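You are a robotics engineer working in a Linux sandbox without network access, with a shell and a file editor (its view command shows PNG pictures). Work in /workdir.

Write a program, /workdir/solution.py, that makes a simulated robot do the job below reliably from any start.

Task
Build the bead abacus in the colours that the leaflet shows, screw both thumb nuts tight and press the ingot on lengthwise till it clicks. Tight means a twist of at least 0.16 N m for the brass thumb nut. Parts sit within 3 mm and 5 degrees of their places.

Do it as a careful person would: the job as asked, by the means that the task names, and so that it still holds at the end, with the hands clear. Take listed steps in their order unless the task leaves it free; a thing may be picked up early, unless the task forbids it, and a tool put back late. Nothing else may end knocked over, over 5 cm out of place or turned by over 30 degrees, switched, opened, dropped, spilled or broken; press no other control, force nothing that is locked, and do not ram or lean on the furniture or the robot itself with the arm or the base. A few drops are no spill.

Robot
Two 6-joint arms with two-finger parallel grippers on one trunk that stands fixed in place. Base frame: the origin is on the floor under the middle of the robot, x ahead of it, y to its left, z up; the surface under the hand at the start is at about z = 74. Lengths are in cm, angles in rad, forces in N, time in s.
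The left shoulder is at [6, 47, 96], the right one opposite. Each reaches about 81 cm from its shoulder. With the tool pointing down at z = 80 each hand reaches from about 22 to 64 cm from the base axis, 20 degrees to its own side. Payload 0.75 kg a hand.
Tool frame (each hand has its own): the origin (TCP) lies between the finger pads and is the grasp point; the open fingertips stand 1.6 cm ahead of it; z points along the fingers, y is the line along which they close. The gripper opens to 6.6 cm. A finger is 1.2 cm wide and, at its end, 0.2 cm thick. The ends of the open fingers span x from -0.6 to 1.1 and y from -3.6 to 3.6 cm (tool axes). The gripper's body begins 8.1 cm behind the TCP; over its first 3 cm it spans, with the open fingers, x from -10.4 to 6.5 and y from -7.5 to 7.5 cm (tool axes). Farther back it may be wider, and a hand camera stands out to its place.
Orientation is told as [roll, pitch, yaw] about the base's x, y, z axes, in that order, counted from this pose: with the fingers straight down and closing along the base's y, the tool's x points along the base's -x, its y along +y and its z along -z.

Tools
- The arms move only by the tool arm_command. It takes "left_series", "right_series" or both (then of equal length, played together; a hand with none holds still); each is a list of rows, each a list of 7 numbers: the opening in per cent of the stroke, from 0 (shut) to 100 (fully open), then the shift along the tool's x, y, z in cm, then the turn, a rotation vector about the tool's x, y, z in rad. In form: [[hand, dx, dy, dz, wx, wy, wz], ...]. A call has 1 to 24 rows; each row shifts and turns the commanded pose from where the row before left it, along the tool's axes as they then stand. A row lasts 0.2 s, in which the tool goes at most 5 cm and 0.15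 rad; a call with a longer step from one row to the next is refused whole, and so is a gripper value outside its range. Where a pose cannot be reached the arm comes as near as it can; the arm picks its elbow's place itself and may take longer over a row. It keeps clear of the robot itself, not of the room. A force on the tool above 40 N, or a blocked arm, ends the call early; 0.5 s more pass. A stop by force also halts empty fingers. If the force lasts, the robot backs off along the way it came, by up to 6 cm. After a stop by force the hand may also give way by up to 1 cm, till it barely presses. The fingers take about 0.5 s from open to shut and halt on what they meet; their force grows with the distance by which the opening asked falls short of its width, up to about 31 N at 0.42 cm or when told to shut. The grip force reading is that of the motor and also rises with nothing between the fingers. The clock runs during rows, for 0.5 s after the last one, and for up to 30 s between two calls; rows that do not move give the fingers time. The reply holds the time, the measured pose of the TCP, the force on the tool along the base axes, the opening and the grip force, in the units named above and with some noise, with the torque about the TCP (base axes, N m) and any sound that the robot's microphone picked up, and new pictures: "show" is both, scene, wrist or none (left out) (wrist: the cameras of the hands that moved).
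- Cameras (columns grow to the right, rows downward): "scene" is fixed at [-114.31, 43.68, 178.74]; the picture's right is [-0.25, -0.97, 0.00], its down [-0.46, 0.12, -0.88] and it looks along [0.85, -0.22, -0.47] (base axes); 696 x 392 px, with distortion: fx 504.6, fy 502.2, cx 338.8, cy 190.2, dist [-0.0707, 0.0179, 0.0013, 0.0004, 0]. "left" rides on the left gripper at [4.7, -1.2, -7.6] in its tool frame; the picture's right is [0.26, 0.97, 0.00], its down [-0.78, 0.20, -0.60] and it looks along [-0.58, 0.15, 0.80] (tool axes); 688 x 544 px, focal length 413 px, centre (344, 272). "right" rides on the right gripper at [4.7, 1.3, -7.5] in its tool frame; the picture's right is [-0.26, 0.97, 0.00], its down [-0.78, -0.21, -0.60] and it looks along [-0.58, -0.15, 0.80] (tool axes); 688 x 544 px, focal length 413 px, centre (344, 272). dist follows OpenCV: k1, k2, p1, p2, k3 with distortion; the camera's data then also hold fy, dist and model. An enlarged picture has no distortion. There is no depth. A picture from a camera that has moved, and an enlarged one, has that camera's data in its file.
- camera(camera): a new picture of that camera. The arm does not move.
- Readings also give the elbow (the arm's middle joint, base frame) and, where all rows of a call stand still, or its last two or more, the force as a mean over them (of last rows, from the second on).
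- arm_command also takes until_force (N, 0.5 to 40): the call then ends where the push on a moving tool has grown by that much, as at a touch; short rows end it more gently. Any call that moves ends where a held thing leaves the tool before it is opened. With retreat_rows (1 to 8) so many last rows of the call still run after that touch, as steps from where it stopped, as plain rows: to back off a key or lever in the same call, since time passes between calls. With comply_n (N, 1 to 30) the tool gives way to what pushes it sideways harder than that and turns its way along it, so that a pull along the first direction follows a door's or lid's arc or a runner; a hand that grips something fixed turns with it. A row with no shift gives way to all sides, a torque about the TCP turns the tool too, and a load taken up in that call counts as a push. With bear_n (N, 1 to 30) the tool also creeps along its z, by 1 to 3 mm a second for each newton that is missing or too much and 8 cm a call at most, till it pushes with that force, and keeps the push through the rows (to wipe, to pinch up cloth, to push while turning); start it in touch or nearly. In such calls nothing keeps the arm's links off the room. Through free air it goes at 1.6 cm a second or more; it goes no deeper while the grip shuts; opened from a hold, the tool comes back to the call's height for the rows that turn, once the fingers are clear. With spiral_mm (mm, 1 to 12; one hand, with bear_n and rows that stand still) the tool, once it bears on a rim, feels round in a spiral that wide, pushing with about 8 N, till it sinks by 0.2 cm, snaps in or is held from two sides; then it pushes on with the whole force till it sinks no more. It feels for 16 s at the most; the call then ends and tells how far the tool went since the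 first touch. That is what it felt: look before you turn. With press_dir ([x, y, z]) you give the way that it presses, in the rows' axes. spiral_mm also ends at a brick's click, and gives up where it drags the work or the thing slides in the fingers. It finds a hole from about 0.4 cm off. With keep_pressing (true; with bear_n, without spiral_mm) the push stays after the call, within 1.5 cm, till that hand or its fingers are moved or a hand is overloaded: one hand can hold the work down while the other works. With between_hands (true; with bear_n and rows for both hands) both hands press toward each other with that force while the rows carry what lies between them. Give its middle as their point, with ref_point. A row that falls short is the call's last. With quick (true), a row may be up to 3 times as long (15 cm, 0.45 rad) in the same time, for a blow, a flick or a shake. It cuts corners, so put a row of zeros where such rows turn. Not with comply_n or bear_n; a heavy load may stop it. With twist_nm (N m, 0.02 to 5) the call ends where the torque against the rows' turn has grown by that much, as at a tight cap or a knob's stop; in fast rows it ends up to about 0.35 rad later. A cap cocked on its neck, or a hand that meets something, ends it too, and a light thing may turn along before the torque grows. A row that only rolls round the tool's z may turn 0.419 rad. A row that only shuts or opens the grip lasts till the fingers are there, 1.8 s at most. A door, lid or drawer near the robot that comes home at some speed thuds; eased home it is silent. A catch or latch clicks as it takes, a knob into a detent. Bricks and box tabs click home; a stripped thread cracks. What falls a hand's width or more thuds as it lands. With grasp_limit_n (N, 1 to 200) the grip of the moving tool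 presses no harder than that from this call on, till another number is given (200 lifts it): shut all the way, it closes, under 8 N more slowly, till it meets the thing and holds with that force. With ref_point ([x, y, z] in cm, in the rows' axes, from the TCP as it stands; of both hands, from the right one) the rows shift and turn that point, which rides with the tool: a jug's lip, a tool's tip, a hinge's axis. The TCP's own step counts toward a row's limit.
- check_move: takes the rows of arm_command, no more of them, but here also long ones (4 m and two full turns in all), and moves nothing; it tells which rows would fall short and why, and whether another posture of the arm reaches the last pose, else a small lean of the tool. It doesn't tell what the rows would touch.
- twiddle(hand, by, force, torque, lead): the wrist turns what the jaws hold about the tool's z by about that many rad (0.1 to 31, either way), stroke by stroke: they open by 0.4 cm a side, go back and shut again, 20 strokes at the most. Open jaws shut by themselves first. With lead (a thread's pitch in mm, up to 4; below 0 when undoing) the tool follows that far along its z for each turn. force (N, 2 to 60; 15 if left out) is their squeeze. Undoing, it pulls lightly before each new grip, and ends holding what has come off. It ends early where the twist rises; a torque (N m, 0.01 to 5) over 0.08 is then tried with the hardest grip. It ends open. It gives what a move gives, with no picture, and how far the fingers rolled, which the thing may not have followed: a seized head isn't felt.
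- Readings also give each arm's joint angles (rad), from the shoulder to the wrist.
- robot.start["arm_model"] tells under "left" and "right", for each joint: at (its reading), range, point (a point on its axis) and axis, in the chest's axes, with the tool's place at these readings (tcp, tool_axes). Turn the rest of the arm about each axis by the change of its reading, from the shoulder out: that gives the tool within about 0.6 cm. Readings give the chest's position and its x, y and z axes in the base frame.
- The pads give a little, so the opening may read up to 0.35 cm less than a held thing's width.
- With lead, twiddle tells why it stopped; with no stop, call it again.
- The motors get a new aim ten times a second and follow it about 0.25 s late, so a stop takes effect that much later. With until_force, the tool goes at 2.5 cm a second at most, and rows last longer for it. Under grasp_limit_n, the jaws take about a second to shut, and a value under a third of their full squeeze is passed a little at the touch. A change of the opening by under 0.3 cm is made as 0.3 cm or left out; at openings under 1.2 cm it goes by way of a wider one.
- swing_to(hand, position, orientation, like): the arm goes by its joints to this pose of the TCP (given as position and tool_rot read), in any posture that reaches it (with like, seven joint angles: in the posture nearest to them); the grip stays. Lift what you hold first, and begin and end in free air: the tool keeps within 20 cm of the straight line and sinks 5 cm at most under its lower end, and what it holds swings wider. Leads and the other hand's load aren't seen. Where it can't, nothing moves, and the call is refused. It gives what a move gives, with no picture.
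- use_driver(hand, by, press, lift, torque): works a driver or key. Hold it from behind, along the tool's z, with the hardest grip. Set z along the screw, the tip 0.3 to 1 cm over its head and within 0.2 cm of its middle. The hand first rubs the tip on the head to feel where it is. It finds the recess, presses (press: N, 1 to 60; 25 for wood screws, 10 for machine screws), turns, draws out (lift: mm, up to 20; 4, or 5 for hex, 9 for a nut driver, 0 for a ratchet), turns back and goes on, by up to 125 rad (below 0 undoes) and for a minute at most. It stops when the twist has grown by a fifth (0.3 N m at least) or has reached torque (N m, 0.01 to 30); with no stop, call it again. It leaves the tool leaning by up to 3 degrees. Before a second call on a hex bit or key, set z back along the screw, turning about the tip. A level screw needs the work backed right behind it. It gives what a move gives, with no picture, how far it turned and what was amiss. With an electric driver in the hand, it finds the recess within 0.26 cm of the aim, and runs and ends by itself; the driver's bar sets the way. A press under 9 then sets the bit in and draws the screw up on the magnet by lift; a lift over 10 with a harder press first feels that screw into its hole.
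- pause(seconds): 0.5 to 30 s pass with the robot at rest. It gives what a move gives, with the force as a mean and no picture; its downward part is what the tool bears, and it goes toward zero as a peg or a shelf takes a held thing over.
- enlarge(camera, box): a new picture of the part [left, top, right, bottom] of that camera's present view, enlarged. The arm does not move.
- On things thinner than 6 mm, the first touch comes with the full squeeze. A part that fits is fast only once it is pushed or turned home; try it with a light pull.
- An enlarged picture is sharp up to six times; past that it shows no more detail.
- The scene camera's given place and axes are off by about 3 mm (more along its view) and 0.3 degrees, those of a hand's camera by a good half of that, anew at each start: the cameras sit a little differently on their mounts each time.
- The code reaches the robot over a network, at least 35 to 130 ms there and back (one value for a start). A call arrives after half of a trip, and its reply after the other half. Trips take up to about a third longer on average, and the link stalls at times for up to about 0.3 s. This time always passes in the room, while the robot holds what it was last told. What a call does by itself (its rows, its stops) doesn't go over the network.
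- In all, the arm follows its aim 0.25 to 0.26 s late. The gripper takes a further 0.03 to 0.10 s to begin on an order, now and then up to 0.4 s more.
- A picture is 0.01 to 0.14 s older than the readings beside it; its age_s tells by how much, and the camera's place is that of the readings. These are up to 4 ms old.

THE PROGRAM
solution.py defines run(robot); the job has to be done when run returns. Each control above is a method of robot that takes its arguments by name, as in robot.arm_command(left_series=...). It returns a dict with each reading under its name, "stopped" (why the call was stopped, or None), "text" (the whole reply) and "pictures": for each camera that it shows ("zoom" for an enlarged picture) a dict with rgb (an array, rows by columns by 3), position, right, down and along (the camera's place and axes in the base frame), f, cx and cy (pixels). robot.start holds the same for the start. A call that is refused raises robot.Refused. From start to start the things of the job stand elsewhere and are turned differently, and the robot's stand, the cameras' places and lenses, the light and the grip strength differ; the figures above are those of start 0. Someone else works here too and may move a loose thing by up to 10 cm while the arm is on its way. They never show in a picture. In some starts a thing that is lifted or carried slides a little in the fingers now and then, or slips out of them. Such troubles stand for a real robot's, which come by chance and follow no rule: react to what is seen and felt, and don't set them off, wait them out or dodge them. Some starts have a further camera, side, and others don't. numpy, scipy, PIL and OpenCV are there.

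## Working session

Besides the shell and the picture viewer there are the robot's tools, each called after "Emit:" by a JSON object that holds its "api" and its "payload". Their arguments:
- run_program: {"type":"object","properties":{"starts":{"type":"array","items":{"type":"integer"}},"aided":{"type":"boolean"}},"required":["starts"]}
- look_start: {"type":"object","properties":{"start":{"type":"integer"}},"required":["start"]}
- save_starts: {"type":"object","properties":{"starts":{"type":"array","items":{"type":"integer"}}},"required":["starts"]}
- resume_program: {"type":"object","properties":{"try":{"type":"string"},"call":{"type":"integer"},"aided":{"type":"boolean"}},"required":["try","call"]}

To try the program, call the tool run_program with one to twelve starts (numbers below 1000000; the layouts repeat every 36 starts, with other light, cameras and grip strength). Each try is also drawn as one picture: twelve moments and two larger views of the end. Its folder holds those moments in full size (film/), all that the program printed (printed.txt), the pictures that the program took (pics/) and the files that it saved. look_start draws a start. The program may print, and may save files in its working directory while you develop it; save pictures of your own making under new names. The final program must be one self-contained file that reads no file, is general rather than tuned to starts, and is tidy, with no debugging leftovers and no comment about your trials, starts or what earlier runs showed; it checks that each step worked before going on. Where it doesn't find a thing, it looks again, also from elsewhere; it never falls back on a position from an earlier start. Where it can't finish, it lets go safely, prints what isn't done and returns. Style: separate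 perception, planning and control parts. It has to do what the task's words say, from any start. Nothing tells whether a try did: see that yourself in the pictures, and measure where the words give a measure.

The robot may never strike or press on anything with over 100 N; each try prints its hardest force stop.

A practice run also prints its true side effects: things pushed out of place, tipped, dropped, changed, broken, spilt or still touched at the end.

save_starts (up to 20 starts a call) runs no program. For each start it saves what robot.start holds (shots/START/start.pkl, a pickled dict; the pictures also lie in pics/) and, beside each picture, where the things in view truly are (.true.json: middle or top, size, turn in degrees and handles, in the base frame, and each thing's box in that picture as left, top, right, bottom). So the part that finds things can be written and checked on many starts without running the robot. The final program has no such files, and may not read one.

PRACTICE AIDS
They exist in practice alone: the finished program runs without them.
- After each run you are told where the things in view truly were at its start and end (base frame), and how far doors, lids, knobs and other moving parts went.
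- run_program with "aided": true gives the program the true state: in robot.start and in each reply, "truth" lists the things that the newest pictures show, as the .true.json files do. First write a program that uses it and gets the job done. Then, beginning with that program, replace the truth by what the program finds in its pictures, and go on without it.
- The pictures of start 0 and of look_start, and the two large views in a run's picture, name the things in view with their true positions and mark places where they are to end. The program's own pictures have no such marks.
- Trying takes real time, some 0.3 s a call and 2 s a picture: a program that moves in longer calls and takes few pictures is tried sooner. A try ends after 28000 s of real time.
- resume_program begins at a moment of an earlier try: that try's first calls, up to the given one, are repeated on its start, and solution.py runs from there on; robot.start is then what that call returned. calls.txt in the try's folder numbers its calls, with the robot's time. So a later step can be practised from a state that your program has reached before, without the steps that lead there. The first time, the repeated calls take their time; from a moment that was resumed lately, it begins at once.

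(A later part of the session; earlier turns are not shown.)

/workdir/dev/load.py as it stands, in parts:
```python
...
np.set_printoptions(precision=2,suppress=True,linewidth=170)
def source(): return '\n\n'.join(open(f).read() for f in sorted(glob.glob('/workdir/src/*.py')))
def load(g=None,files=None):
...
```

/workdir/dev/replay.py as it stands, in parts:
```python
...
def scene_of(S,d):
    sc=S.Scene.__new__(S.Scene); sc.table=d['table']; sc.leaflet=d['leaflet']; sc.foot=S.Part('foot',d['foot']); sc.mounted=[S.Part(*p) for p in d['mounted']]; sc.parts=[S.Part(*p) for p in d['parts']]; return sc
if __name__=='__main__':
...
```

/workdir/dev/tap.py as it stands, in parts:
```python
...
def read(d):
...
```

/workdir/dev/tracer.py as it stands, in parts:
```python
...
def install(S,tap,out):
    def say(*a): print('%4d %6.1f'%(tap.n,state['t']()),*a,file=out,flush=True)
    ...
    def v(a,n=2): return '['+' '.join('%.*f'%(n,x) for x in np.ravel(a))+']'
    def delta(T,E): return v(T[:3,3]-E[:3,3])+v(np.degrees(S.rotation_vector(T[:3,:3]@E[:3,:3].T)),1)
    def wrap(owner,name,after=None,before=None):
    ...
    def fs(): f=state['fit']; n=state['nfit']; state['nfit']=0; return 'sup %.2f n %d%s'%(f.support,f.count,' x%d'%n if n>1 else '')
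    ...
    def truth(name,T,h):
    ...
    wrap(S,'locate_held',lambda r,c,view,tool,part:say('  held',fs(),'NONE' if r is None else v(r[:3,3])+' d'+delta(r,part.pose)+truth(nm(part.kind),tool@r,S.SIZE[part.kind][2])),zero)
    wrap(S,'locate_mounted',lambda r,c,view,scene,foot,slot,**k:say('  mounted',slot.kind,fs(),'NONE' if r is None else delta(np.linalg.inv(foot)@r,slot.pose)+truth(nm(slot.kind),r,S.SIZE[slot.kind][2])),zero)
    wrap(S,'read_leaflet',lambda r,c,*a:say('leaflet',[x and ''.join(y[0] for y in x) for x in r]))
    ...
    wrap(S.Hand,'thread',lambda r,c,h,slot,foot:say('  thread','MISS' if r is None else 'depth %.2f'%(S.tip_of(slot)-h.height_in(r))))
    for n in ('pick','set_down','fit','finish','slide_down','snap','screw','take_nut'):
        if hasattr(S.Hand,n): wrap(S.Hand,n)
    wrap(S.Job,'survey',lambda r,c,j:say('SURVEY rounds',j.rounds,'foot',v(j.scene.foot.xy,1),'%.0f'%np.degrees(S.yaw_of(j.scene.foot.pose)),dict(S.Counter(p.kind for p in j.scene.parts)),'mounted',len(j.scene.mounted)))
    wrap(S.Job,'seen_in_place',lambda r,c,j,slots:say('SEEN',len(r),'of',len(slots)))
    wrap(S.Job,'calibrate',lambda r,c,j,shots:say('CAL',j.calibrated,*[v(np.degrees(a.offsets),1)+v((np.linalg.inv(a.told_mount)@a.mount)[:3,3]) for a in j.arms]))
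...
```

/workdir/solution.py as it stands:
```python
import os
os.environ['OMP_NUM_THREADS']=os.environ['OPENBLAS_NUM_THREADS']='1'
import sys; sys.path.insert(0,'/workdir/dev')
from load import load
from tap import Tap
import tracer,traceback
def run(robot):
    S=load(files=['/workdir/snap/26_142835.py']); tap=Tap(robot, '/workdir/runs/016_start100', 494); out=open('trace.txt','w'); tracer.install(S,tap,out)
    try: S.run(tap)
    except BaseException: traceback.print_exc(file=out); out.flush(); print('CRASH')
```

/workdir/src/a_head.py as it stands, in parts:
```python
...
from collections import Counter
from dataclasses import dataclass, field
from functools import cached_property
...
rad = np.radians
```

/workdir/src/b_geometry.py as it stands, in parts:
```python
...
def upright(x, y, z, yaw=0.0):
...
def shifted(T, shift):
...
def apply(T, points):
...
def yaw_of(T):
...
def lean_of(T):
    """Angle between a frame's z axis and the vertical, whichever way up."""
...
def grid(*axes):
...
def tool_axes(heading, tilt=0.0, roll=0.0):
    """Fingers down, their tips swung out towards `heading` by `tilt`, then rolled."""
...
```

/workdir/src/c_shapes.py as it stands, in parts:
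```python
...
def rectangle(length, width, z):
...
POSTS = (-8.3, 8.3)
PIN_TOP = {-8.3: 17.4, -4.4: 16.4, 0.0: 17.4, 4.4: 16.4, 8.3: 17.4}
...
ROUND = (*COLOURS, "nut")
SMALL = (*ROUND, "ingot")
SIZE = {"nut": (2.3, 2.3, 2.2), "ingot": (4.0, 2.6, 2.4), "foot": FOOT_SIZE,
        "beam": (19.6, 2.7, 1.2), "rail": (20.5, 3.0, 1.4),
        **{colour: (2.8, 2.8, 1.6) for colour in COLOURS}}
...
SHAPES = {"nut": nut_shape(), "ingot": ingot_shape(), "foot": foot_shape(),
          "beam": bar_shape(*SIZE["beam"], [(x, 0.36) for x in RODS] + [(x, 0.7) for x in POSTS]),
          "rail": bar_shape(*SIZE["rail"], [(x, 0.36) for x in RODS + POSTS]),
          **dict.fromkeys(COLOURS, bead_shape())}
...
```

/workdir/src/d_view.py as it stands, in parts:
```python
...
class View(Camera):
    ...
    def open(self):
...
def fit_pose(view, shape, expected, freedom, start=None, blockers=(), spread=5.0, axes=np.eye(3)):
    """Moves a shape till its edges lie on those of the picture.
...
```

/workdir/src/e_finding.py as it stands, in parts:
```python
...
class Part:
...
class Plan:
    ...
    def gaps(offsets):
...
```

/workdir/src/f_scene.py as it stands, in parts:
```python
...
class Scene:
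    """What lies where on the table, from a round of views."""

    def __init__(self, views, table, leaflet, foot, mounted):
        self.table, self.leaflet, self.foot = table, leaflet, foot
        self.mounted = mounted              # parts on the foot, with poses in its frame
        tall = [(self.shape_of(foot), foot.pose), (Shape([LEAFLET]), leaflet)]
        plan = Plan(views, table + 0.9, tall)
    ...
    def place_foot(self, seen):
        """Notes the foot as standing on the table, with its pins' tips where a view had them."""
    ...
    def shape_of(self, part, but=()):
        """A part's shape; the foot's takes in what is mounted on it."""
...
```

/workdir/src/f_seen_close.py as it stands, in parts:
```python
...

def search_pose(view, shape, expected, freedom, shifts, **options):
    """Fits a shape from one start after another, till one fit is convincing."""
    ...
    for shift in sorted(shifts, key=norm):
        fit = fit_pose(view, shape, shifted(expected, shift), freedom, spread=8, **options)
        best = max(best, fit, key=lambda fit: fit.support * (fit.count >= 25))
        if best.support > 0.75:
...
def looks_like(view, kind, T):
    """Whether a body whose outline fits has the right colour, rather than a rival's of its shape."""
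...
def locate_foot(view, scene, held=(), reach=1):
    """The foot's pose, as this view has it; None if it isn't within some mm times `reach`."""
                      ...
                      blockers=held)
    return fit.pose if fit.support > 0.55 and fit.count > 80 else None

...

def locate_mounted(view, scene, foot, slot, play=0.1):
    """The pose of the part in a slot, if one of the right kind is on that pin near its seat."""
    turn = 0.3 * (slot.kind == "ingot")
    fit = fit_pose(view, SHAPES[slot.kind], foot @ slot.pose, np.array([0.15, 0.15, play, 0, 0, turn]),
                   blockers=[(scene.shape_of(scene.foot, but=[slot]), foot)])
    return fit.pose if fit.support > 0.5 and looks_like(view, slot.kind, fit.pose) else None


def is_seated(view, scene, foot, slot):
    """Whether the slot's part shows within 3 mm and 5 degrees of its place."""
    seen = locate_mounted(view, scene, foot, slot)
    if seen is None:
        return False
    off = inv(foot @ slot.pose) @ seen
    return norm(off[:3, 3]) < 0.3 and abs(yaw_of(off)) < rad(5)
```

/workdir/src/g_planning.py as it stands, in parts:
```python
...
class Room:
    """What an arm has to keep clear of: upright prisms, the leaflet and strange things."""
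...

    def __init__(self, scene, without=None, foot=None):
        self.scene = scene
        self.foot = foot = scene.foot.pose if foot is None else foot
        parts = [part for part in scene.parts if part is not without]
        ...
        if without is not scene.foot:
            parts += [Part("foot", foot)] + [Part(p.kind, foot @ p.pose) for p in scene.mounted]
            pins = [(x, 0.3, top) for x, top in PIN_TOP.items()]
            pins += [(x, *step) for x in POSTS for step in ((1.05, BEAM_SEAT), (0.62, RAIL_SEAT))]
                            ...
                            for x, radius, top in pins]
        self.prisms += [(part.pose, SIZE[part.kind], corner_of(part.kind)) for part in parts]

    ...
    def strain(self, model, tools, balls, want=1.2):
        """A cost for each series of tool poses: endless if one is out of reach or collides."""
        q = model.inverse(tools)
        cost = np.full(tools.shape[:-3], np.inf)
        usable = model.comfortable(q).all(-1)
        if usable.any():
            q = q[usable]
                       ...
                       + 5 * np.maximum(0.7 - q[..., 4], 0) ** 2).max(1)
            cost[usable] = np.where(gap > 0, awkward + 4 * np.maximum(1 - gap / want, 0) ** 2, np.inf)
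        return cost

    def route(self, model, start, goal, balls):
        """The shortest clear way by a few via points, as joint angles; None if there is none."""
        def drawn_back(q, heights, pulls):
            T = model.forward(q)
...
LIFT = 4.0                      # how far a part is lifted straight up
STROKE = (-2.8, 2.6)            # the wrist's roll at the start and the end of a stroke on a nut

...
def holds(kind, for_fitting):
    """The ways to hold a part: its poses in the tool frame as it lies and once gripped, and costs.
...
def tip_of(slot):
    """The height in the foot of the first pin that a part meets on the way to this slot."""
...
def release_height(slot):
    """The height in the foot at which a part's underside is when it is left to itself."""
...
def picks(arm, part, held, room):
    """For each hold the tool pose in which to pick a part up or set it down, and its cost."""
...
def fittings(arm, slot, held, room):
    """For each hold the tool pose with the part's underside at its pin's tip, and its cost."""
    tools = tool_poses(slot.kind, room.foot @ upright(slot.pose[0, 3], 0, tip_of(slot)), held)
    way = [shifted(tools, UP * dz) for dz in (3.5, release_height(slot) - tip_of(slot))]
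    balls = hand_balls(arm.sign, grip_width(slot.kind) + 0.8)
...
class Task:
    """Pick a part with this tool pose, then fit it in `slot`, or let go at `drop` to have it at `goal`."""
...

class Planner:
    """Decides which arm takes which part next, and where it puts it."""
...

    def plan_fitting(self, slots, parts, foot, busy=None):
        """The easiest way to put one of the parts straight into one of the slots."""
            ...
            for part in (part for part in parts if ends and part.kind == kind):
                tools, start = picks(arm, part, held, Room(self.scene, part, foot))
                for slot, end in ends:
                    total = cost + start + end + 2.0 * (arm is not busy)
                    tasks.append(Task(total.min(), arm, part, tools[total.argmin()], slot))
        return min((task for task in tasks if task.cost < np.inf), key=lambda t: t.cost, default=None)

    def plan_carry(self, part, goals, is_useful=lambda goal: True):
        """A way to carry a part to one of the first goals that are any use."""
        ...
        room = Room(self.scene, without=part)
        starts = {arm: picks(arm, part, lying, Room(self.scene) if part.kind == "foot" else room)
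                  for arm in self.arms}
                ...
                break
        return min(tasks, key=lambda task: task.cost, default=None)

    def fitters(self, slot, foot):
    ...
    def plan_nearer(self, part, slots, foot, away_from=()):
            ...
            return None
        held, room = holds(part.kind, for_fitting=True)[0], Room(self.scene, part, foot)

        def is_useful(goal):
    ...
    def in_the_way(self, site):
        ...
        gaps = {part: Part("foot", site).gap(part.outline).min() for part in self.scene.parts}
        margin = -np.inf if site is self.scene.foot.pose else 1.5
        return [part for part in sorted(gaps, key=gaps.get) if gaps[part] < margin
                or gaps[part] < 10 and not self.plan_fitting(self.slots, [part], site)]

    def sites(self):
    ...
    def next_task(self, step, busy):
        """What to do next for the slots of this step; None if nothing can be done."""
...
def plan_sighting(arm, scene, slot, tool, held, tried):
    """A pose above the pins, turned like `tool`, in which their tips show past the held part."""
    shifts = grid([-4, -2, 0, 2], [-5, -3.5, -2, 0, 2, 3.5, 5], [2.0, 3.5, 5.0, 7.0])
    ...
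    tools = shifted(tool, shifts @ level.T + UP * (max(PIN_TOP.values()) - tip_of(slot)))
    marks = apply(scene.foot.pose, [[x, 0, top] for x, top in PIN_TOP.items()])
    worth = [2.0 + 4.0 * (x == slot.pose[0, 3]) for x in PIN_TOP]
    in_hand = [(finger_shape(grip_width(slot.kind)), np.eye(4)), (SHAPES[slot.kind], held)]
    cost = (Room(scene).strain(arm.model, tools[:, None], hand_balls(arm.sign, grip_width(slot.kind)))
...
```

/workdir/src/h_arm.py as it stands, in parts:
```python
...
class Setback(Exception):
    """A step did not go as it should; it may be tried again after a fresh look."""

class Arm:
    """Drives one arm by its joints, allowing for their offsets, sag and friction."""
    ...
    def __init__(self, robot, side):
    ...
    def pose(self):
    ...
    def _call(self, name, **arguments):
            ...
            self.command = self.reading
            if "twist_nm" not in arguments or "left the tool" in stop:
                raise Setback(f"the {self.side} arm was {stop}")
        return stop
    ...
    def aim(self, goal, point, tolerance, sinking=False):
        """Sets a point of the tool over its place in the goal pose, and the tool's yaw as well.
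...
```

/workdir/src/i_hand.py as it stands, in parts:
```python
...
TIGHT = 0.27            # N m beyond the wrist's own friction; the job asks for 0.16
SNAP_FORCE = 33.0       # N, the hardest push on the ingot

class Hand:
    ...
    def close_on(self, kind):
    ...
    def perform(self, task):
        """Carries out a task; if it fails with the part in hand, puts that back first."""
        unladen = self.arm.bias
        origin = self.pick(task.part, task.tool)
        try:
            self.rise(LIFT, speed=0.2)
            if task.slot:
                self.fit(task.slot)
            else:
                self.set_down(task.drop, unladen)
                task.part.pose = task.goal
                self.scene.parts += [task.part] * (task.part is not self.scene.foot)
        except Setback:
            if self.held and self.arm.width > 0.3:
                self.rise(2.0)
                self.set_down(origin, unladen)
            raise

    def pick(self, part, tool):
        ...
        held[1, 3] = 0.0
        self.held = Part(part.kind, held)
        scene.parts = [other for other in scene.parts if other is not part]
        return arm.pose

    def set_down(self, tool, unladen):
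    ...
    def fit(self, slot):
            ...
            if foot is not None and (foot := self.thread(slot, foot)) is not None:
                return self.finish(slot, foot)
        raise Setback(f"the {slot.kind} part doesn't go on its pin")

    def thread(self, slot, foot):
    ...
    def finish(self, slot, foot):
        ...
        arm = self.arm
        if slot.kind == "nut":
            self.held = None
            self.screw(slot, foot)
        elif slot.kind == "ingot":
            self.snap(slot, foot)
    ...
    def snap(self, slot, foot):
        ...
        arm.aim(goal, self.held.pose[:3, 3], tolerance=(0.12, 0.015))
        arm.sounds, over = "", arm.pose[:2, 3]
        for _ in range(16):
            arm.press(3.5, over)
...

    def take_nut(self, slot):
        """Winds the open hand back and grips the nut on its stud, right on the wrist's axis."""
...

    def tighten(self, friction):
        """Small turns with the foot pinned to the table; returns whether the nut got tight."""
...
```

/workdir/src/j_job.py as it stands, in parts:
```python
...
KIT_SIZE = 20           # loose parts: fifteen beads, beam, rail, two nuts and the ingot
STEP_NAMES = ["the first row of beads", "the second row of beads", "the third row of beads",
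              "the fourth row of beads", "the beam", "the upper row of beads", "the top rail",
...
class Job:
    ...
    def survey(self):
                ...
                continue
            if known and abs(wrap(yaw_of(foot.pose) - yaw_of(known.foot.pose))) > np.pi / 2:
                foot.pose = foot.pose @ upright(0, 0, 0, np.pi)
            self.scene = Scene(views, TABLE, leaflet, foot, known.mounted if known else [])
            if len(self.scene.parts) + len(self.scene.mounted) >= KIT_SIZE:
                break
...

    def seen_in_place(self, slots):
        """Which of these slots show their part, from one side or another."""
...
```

View /workdir/tmp/o.png

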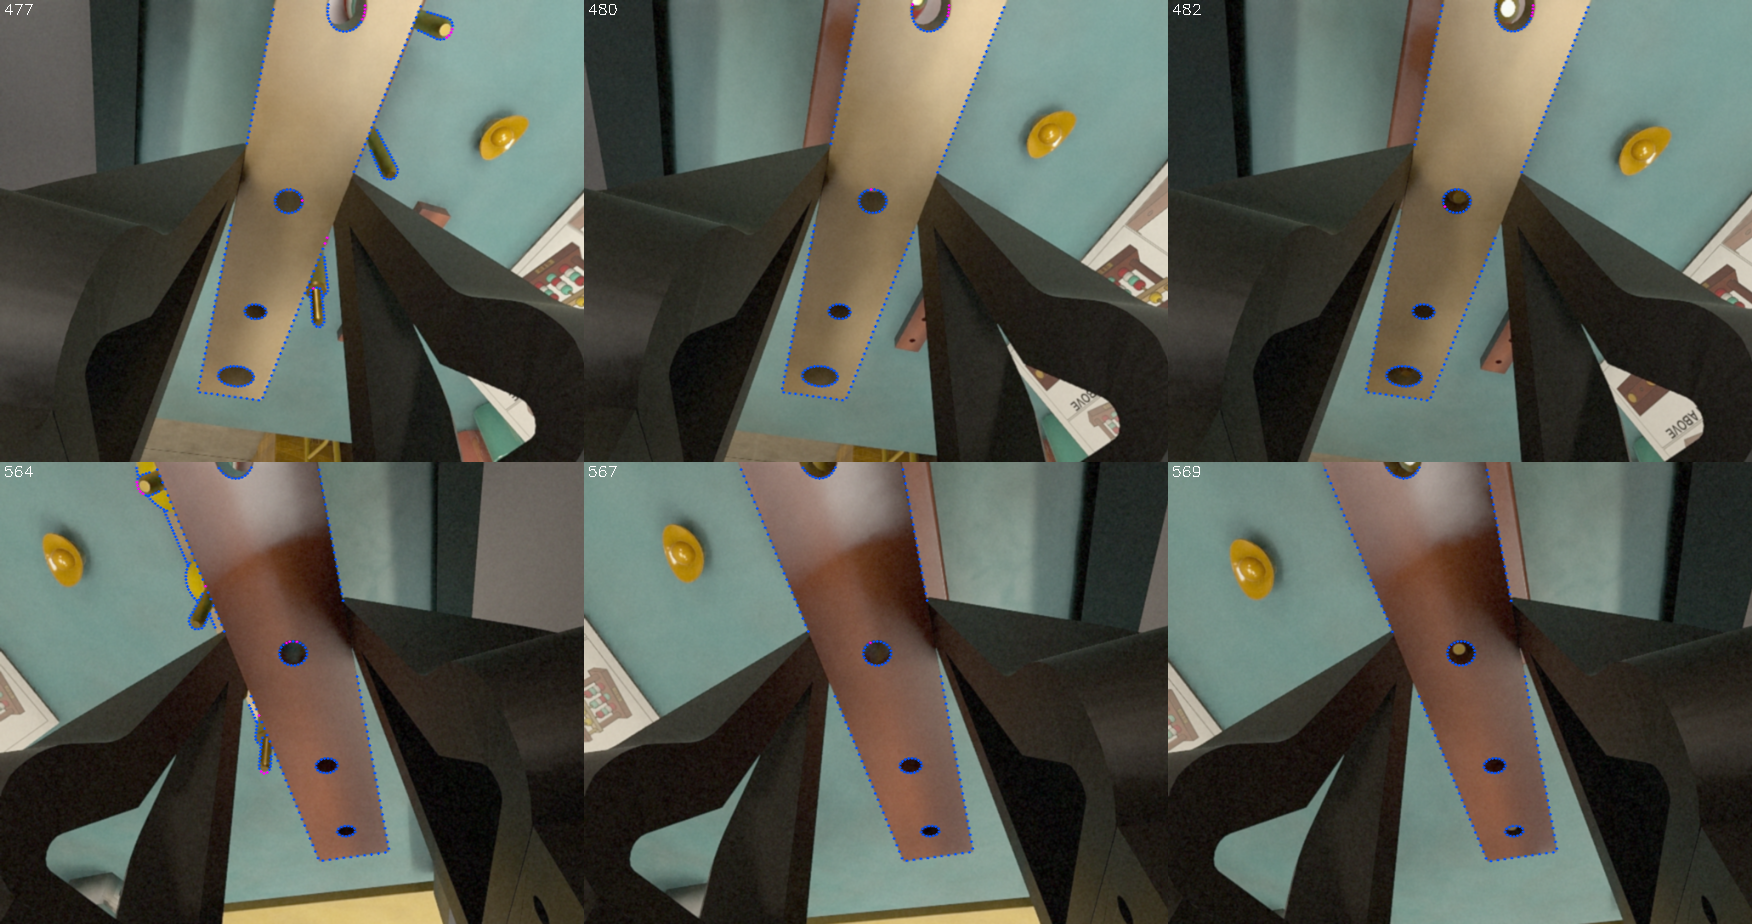

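```bash
cd /workdir && python3 - <<'E'
def edit(p,*pairs):
    p='/workdir/src/'+p; s=open(p).read()
    for a,b in pairs:
        assert s.count(a)==1,(p,s.count(a),a)
        s=s.replace(a,b)
    open(p,'w').write(s)

edit('f_scene.py',
('''    def __init__(self, views, table, leaflet, foot, mounted):
        self.table, self.leaflet, self.foot = table, leaflet, foot
        self.mounted = mounted              # parts on the foot, with poses in its frame
''','''    def __init__(self, views, table, leaflet, foot, earlier=None):
        self.table, self.leaflet, self.foot = table, leaflet, foot
        self.mounted = earlier.mounted if earlier else []   # parts on the foot, posed in its frame
        self.misses = earlier.misses if earlier else []     # tool poses that led to a setback
        if earlier and abs(wrap(yaw_of(foot.pose) - yaw_of(earlier.foot.pose))) > np.pi / 2:
            foot.pose = foot.pose @ upright(0, 0, 0, np.pi)
'''))

edit('f_seen_close.py',
('''def search_pose(view, shape, expected, freedom, shifts, **options):''','''def search_pose(view, shape, expected, freedom, shifts, spread=8, **options):'''),
('''freedom, spread=8, **options)
        best''','''freedom, spread=spread, **options)
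        best'''),
('''fit.support > 0.55 and fit.count > 80''','''fit.support > 0.55 and fit.count > 50'''),
('''def locate_mounted(view, scene, foot, slot, play=0.1):
    """The pose of the part in a slot, if one of the right kind is on that pin near its seat."""
    turn = 0.3 * (slot.kind == "ingot")
    fit = fit_pose(view, SHAPES[slot.kind], foot @ slot.pose, np.array([0.15, 0.15, play, 0, 0, turn]),
                   blockers=[(scene.shape_of(scene.foot, but=[slot]), foot)])
    return fit.pose if fit.support > 0.5 and looks_like(view, slot.kind, fit.pose) else None


def is_seated(view, scene, foot, slot):
    """Whether the slot's part shows within 3 mm and 5 degrees of its place."""
    seen = locate_mounted(view, scene, foot, slot)
    if seen is None:
        return False
    off = inv(foot @ slot.pose) @ seen
    return norm(off[:3, 3]) < 0.3 and abs(yaw_of(off)) < rad(5)
''','''def locate_nut(view, expected):
    """The pose of a nut on its stud, between the open fingers; None if it isn't there."""
    fit = search_pose(view, SHAPES["nut"], expected, np.array([0.4, 0.4, 0.15, 0, 0, 0]),
                      grid([-0.35, 0, 0.35], [-0.35, 0, 0.35], [0]))
    return fit.pose if fit.support > 0.5 else None


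def locate_mounted(view, scene, foot, slot):
    """The pose in the foot of a slot's part, if one of the right kind is on that pin.

    Nuts and the ingot are also looked for above their seats, where they stand till fastened.
    """
    heights = (0, 0.3, 0.6) if slot.kind in FASTENED else (0,)
    turn = 0.3 * (slot.kind == "ingot")
    fit = search_pose(view, SHAPES[slot.kind], foot @ slot.pose, np.array([0.1, 0.1, 0.15, 0, 0, turn]),
                      np.outer(heights, UP), spread=5,
                      blockers=[(scene.shape_of(scene.foot, but=[slot]), foot)])
    return inv(foot) @ fit.pose if fit.support > 0.5 and looks_like(view, slot.kind, fit.pose) else None


def is_seated(slot, seen):
    """Whether a part with this pose in the foot is within 3 mm and 5 degrees of its place."""
    off = inv(slot.pose) @ seen
    return norm(off[:3, 3]) < 0.3 and abs(yaw_of(off)) < rad(5)
'''))

edit('c_shapes.py',('''SMALL = (*ROUND, "ingot")
''','''SMALL = (*ROUND, "ingot")
FASTENED = ("nut", "ingot")
'''))

edit('g_planning.py',
('''    def __init__(self, scene, without=None, foot=None):
        self.scene = scene
''','''    def __init__(self, scene, without=None, foot=None, girth=0.0):
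        """`foot` puts the foot elsewhere; a `girth` boxes in all that is to be built on it."""
        self.scene = scene
'''),
('''            parts += [Part("foot", foot)] + [Part(p.kind, foot @ p.pose) for p in scene.mounted]
''','''            parts += [Part("foot", foot)] + [Part(slot.kind, foot @ slot.pose)
                                             for slot in scene.mounted if slot is not without]
'''),
('''        self.prisms += [(part.pose, SIZE''','''        if girth:
            self.prisms.append((foot, (2 * POSTS[1] + girth + 1, girth, PIN_TOP[0]), 0.0))
        self.prisms += [(part.pose, SIZE'''),
('''        """A cost for each series of tool poses: endless if one is out of reach or collides."""
''','''        """A cost for each series of tool poses: endless if one is out of reach or collides.

        A series that begins where something has gone wrong before costs more.
        """
'''),
('''** 2, np.inf)
        return cost
''','''** 2, np.inf)
        for miss in self.scene.misses:
            off = inv(miss) @ tools[..., 0, :, :]
            cost += 4 * ((norm(off[..., :3, 3], axis=-1) < 2) & (off[..., 0, 0] > 0.8))
        return cost
'''),
('''for dz in (3.5, release_height(slot) - tip_of(slot))]''','''for dz in (0, 3.5, release_height(slot) - tip_of(slot))]'''),
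('''STROKE = (-2.8, 2.6) ''','''GIRTH, SAFE_GIRTH = 3.0, 4.2    # the abacus's thickness, and that with room for a misplaced foot
STROKE = (-2.8, 2.6) '''),
('''    def plan_fitting(self, slots, parts, foot, busy=None):''','''    def plan_fitting(self, slots, parts, foot, busy=None, girth=0.0):'''),
('''picks(arm, part, held, Room(self.scene, part, foot))
                for slot''','''picks(arm, part, held, Room(self.scene, part, foot, girth))
                for slot'''),
('''for_fitting=True)[0], Room(self.scene, part, foot)
''','''for_fitting=True)[0], Room(self.scene, part, foot, SAFE_GIRTH + 0.6)
'''),
('''        margin = -np.inf if site is self.scene.foot.pose else 1.5
        return [part for part in sorted(gaps, key=gaps.get) if gaps[part] < margin
                or gaps[part] < 10 and not self.plan_fitting(self.slots, [part], site)]
''','''        margin, girth = (-np.inf, GIRTH) if site is self.scene.foot.pose else (1.5, SAFE_GIRTH)
        return [part for part in sorted(gaps, key=gaps.get) if gaps[part] < margin
                or gaps[part] < 10 and not self.plan_fitting(self.slots, [part], site, girth=girth)]
'''),
('''    def plan_carry(self, part''','''    def plan_regrip(self, slot, seen):
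        """How to grip a part that stands on its pin with the pose `seen`, but isn't fastened."""
        part, tasks = Part(slot.kind, self.scene.foot.pose @ seen), []
        held, _, cost = holds(slot.kind, for_fitting=True)
        for arm in self.arms:
            tools, end = fittings(arm, slot, held, Room(self.scene, without=slot))
            best = (cost + end).argmin()
            tool = shifted(tools[best], UP * (seen[2, 3] - tip_of(slot)))
            tasks.append(Task((cost + end)[best], arm, part, tool, slot))
        return cheapest_task(tasks)

    def plan_carry(self, part'''),
('''        return min((task for task in tasks if task.cost < np.inf), key=lambda t: t.cost, default=None)
''','''        return cheapest_task(tasks)
'''),
('''        return min(tasks, key=lambda task: task.cost, default=None)
''','''        return cheapest_task(tasks)
'''),
('''class Planner:''','''def cheapest_task(tasks):
    return min((task for task in tasks if task.cost < np.inf), key=lambda task: task.cost, default=None)


class Planner:'''),
('''    marks = apply(scene.foot.pose, [[x, 0, top] for x, top in PIN_TOP.items()])
    worth = [2.0 + 4.0 * (x == slot.pose[0, 3]) for x in PIN_TOP]
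''','''    marks = np.array([[x, 0, top - depth] for depth in (0, 2, 6) for x, top in PIN_TOP.items()])
    worth = np.repeat([2.0, 0.7, 0.7], len(PIN_TOP)) * (1 + 2 * (marks[:, 0] == slot.pose[0, 3]))
    marks = apply(scene.foot.pose, marks)
'''),
('''in which their tips show past''','''in which they show past'''))

edit('h_arm.py',
('''class Arm:''','''class Lost(Setback):
    """A part has slipped out of the fingers."""


class Arm:'''),
('''            if "twist_nm" not in arguments or "left the tool" in stop:
''','''            if "left the tool" in stop:
                raise Lost(f"a part slipped out of the {self.side} hand")
            if "twist_nm" not in arguments:
'''))

edit('i_hand.py',
('''        unladen = self.arm.bias
        origin = self.pick(task.part, task.tool)
        try:
            self.rise(LIFT, speed=0.2)
            if task.slot:
                self.fit(task.slot)
            else:
                self.set_down(task.drop, unladen)
                task.part.pose = task.goal
                self.scene.parts += [task.part] * (task.part is not self.scene.foot)
        except Setback:
            if self.held and self.arm.width > 0.3:
                self.rise(2.0)
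                self.set_down(origin, unladen)
            raise
''','''        unladen, origin = self.arm.bias, None
        try:
            origin = self.pick(task.part, task.tool)
            self.rise(LIFT, speed=0.2)
            if task.slot:
                self.fit(task.slot)
            else:
                self.set_down(task.drop, unladen)
                task.part.pose = task.goal
                self.scene.parts += [task.part] * (task.part is not self.scene.foot)
        except Lost:
            raise
        except Setback:
            if origin is None:
                self.scene.misses.append(task.tool)
            elif self.held and self.arm.width > 0.3:
                self.rise(2.0)
                self.set_down(origin, unladen)
            raise

    def refasten(self, task):
        """Grips a part that already stands on its pin, and fastens it."""
        self.pick(task.part, task.tool)
        self.finish(task.slot, self.scene.foot.pose)
'''),
('''        self.held = Part(part.kind, held)
''','''        self.held = Part(part.kind, held)
        if part is not scene.foot:
            self.measure_hold(arm.view())
'''),
('''                return self.finish(slot, foot)
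''','''                return self.finish(slot, foot)
            scene.misses.append(tool)
'''),
('''        if slot.kind == "nut":
            self.held = None
            self.screw(slot, foot)
        elif''','''        if slot.kind == "nut":
            self.screw()
        elif'''),
('''        arm.sounds, over = "", arm.pose[:2, 3]
''','''        arm.sounds, over, self.held = "", arm.pose[:2, 3], None
'''))
s=open('/workdir/src/i_hand.py').read()
a=s.index('    def take_nut'); b=s.index('    def tighten')
s=s[:a]+'''    def take_nut(self, nut):
        """Winds the open hand back and grips the nut on its stud, right on the wrist's axis.

        Two looks from opposite sides cancel the camera's errors. Returns the nut's pose.
        """
        arm, offsets = self.arm, []
        for roll in (STROKE[0] + np.pi, STROKE[0]):
            arm.roll(roll - arm.rolled, per_row=0.38)
            seen = locate_nut(arm.view(), nut)
            if seen is not None:
                offsets.append(seen[:2, 3] - apply(arm.pose, (0, 0, 1))[:2])
        if not offsets:
            raise Setback("the nut doesn't show on its stud")
        nut = upright(*(apply(arm.pose, (0, 0, 1))[:2] + np.mean(offsets, 0)), nut[2, 3])
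        tool = nut @ pose(UP * 2.1, tool_axes(yaw_of(arm.pose) + np.pi))
        if lean_of(arm.pose) > 0.03 or abs(arm.pose[2, 3] - tool[2, 3]) > 0.25:
            self.settle(tool, (0, 0, 1), heights=(-0.25, 0.25))
        arm.aim(tool, (0, 0, 1), tolerance=(0.08, 0.2))
        self.close_on("nut")
        return nut

    def screw(self):
        """Turns the gripped nut down, stroke by stroke, till it is tight."""
        arm, frictions = self.arm, []
        nut, self.held = upright(*(arm.pose @ self.held.pose)[:3, 3]), None
        for _ in range(12):
            start = arm.rolled
            while arm.rolled < STROKE[1] - 0.1:
                stopped = arm.roll(min(1.8, STROKE[1] - arm.rolled), per_row=0.15, twist_nm=0.08)
                friction = np.median(frictions) if frictions else arm.twist
                if (stopped or arm.twist > friction + 0.1) and self.tighten(friction):
                    return
                frictions.append(arm.twist)
            self.let_go(room=1.5)
            nut = self.take_nut(shifted(nut, -UP * PITCH * (arm.rolled - start) / (2 * np.pi)))
        raise Setback("the nut doesn't come tight")

'''+s[b:]
s=s.replace('''SNAP_FORCE = 33.0 ''','''PITCH = 0.1             # of the studs' thread
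SNAP_FORCE = 33.0 ''')
open('/workdir/src/i_hand.py','w').write(s)

s=open('/workdir/src/j_job.py').read()
a=s.index('    def seen_in_place')
s=s[:a]+'''    def inspect(self, slots):
        """The poses in the foot of the parts that show on these slots' pins, from one side or another."""
        scene, seen, tried = self.scene, {}, []
        for _ in range(3):
            unsure = [slot for slot in slots if slot not in seen or not is_seated(slot, seen[slot])]
            if not unsure:
                break
            foot = scene.foot.pose
            marks = np.vstack([apply(foot @ slot.pose, rectangle(*SIZE[slot.kind]) * [0.6, 0.6, 1])
                               for slot in unsure])
            facings = [foot[:3, :3] @ [0, side * 0.7, 0.7] for side in (-1, 1)]
            view = self.look(marks, facings, (20, 27), [(scene.shape_of(scene.foot, slots), foot)], tried)
            foot = locate_foot(view, scene, reach=2)
            if foot is not None:
                scene.place_foot(foot)
                found = {slot: locate_mounted(view, scene, foot, slot) for slot in unsure}
                seen.update({slot: T for slot, T in found.items() if T is not None})
        return seen

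    # building

    def planner(self):
        return Planner(self.arms, self.scene, sum(self.steps, []))

    def take_up(self, step):
        """Finds out whether parts that are missing from the table have got onto their pins."""
        scene = self.scene
        if len(scene.parts) + len(scene.mounted) >= KIT_SIZE:
            return
        for slot, seen in self.inspect([slot for slot in step if slot not in scene.mounted]).items():
            if slot.kind in FASTENED and (task := self.planner().plan_regrip(slot, seen)):
                self.hand(task.arm).refasten(task)
            elif slot.kind not in FASTENED and is_seated(slot, seen):
                scene.mounted.append(slot)

    def build_step(self, step):
        for _ in range(25):
            if all(slot in self.scene.mounted for slot in step):
                break
            task = self.planner().next_task(step, self.busy)
            if task is None:
                raise Setback("a part is missing or out of reach")
            self.hand(task.arm).perform(task)
            if task.part is self.scene.foot:
                self.survey()
        seen = self.inspect(step)
        amiss = [slot for slot in step if slot not in seen or not is_seated(slot, seen[slot])]
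        if amiss:
            self.scene.mounted[:] = [slot for slot in self.scene.mounted if slot not in amiss]
            raise Setback("not all parts show in their places")

    def stand_clear(self):
        """Lets go of whatever is in the hand, and parks the arm."""
        if self.busy:
            hand = Hand(self.busy, self.scene)
            hand.let_go(room=0.8 * (self.busy.opening == 0))
            hand.rise(LIFT)
        self.park()

    @property
    def progress(self):
        return self.steps_done + (len(self.scene.mounted) if self.scene else 0)

    def attempt(self):
        """Takes stock and builds on from where the work stands."""
        self.stand_clear()
        self.survey()
        if self.steps is None:
            self.read_steps()
        for step in self.steps[self.steps_done:]:
            self.take_up(step)
            self.build_step(step)
            self.steps_done += 1
        self.park()


def run(robot):
    job, furthest, patience = Job(robot), 0, PATIENCE
    while patience:
        try:
            job.attempt()
            print("The abacus is built, both nuts are tight and the ingot has clicked.")
            return
        except Setback as setback:
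            print("Setback:", setback)
        patience = PATIENCE if job.progress > furthest else patience - 1
        furthest = max(furthest, job.progress)
    with suppress(Setback):
        job.stand_clear()
    print("Not done:", ", ".join(STEP_NAMES[job.steps_done:]))
'''
open('/workdir/src/j_job.py','w').write(s)
edit('j_job.py',
('''            if known and abs(wrap(yaw_of(foot.pose) - yaw_of(known.foot.pose))) > np.pi / 2:
                foot.pose = foot.pose @ upright(0, 0, 0, np.pi)
            self.scene = Scene(views, TABLE, leaflet, foot, known.mounted if known else [])
''','''            self.scene = Scene(views, TABLE, leaflet, foot, known)
'''),
('''STEP_NAMES =''','''PATIENCE = 4            # attempts in a row that may get no further
STEP_NAMES ='''))
edit('a_head.py',('from dataclasses','from contextlib import suppress\nfrom dataclasses'))
p='/workdir/dev/tracer.py'; s=open(p).read()
s=s.replace("""delta(np.linalg.inv(foot)@r,slot.pose)+truth(nm(slot.kind),r,S.SIZE[slot.kind][2])),zero)""","""delta(r,slot.pose)),zero)
    wrap(S,'locate_nut',lambda r,c,view,e:say('  nut',fs(),'NONE' if r is None else delta(r,e)+' intool'+v((np.linalg.inv(view.blockers[0][1])@r)[:3,3])),zero)""")
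s=s.replace("wrap(S.Job,'seen_in_place',lambda r,c,j,slots:say('SEEN',len(r),'of',len(slots)))","wrap(S.Job,'inspect',lambda r,c,j,slots:say('SEEN',len(r),'of',len(slots),'seated',sum(S.is_seated(*i) for i in r.items())))")
s=s.replace("for n in ('pick',","for n in ('refasten','pick',")
open(p,'w').write(s)
E
cat tmp/plan1.py
```

```text
import sys,time; sys.path.insert(0,'/workdir/dev')
from data15 import *; S=load(globals())
C=dict(r='red',g='green',w='white',y='yellow'); rows=[[C[c] for c in r] for r in 'rgr wrw gwg rgr yyy'.split()]
SC=pickle.load(open('tmp/sc15.pkl','rb'))
def simulate(st,arms,sc):
    steps=steps_for(rows); slots=sum(steps,[]); busy=None; log=[]; t0=time.time()
    for n in range(45):
        step=next((step for step in steps if any(s not in sc.mounted for s in step)),None)
        if not step: break
        t1=time.time(); t=Planner(arms,sc,slots).next_task(step,busy)
        if t is None: log.append('STUCK %s'%[s.kind for s in step if s not in sc.mounted]); break
        busy=t.arm; tilt=np.degrees(lean_of(t.tool))
        if t.slot: sc.parts.remove(t.part); sc.mounted.append(t.slot); log.append('%s%s%s'%(t.arm.side[0].upper(),t.part.kind[:2],'/%.0f'%t.cost if t.cost>4.5 else ''))
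        else: log.append('[%s %s %s>%s %.0f/%.1f %.0fs]'%(t.arm.side[0].upper(),t.part.kind[:3],t.part.xy.round(),t.goal[:2,3],tilt,t.cost,time.time()-t1)); t.part.pose=t.goal
    print(st,'%.0fs'%(time.time()-t0),' '.join(log).replace('. ',' ').replace('.]',']'),flush=True)
def scene15(st):
    start=fill(read(f'runs/015_start{st}')[0][2]); arms=[Arm(types.SimpleNamespace(start=start),h) for h in('left','right')]
    sc=Scene.__new__(Scene); sc.__dict__.update(SC[st]); sc.mounted=[]; sc.foot=Part('foot',sc.foot); sc.parts=[Part(*p) for p in sc.parts]; return arms,sc
if __name__=='__main__':
    for st in (STARTS if len(sys.argv)<2 else map(int,sys.argv[1:])): simulate(st,*scene15(st))
```

```bash
cd /workdir && python3 - <<'E'
p='/workdir/src/g_planning.py'; s=open(p).read()
s=s.replace('''[Part(slot.kind, foot @ slot.pose)
                                             for slot in scene.mounted if slot is not without]''','''[Part(p.kind, foot @ p.pose) for p in scene.mounted]''').replace("Room(self.scene, without=slot)","Room(self.scene)")
open(p,'w').write(s)
E
sed -i 's/sc.mounted=\[\];/sc.mounted=[]; sc.misses=[];/' tmp/plan1.py dev/replay.py; sed -i "s/sc=S.Scene.__new__(S.Scene); sc.table/sc=S.Scene.__new__(S.Scene); sc.misses=[]; sc.table/" dev/replay.py; grep STARTS dev/data15.py | head -1; export OMP_NUM_THREADS=1; (python3 tmp/plan1.py 0 4 16 39 > tmp/a.txt 2>&1 &  python3 tmp/plan1.py 49 50 54 68 > tmp/b.txt 2>&1; wait); cat tmp/a.txt tmp/b.txt | cut -c1-900
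```

```text
STARTS=(39,41,49,50,54,68,71,100)
Traceback (most recent call last):
  File "/workdir/tmp/plan1.py", line 20, in <module>
    for st in (STARTS if len(sys.argv)<2 else map(int,sys.argv[1:])): simulate(st,*scene15(st))
                                                                                   ~~~~~~~^^^^
  File "/workdir/tmp/plan1.py", line 17, in scene15
    start=fill(read(f'runs/015_start{st}')[0][2]); arms=[Arm(types.SimpleNamespace(start=start),h) for h in('left','right')]
               ~~~~^^^^^^^^^^^^^^^^^^^^^^^
  File "/workdir/dev/tap.py", line 6, in read
    with open(d+'/log.pkl','rb') as f:
         ~~~~^^^^^^^^^^^^^^^^^^^
FileNotFoundError: [Errno 2] No such file or directory: 'runs/015_start0/log.pkl'
49 11s [R ing [ 32 -11]>[ 34 -18] 0/0.0 1s] [R red [35 -3]>[44 -6] 10/0.0 2s] [L yel [36  3]>[38 26] 0/0.3 2s] [L foo [38 11]>[31  0] 0/0.5 1s] Lgr Lre Lre Lwh Lre Lwh Lgr Lgr Rwh Rre Rre Rgr [L bea [63 24]>[54 28] 25/7.2 1s] Lbe Lye Lye Lye Rra Rnu Lnu Rin
50 20s [R red [30 -1]>[ 40 -10] 10/0.2 2s] [R ing [24 -5]>[ 34 -18] 15/0.3 2s] [L gre [32  8]>[44 24] 10/0.2 3s] [R yel [23  7]>[ 26 -16] 10/0.6 3s] [L red [32 14]>[48 28] 10/0.3 3s] [L foo [42  6]>[28  0] 10/0.6 1s] Lre Lgr Lre Lwh Lwh Lre Lgr Lgr Rwh Rre Rre Lgr Lbe Lye Rye Rye Rra Rnu Lnu Rin
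54 15s [R yel [29 -4]>[40 -4] 10/0.1 2s] [L gre [31  3]>[38  8] 10/0.0 2s] [L red [34 -4]>[36 16] 10/0.2 2s] [L yel [20  2]>[30 18] 10/0.9 2s] [R foo [ 40 -20]>[27  0] 0/0.5 1s] Rgr Rre Rre Rwh Rwh Lre Lgr Lgr Lwh Lre Lre Rgr Lbe Lye Lye Rye Rra Rnu Lnu Rin
68 15s [R red [30 -9]>[ 36 -20] 0/0.9 3s] [L gre [26 -2]>[28 16] 0/0.3 2s] [L yel [21 11]>[38 20] 10/0.8 3s] [R foo [38 -2]>[29  0] 10/0.6 1s] Rre Rgr Rre Rwh Rre Rwh Rgr Lgr Lwh Lre Lre Lgr Lbe Lye Lye Rye Rra Rnu Lnu [L ing [58  6]>[50 12] 35/3.4 0s] Lin
```

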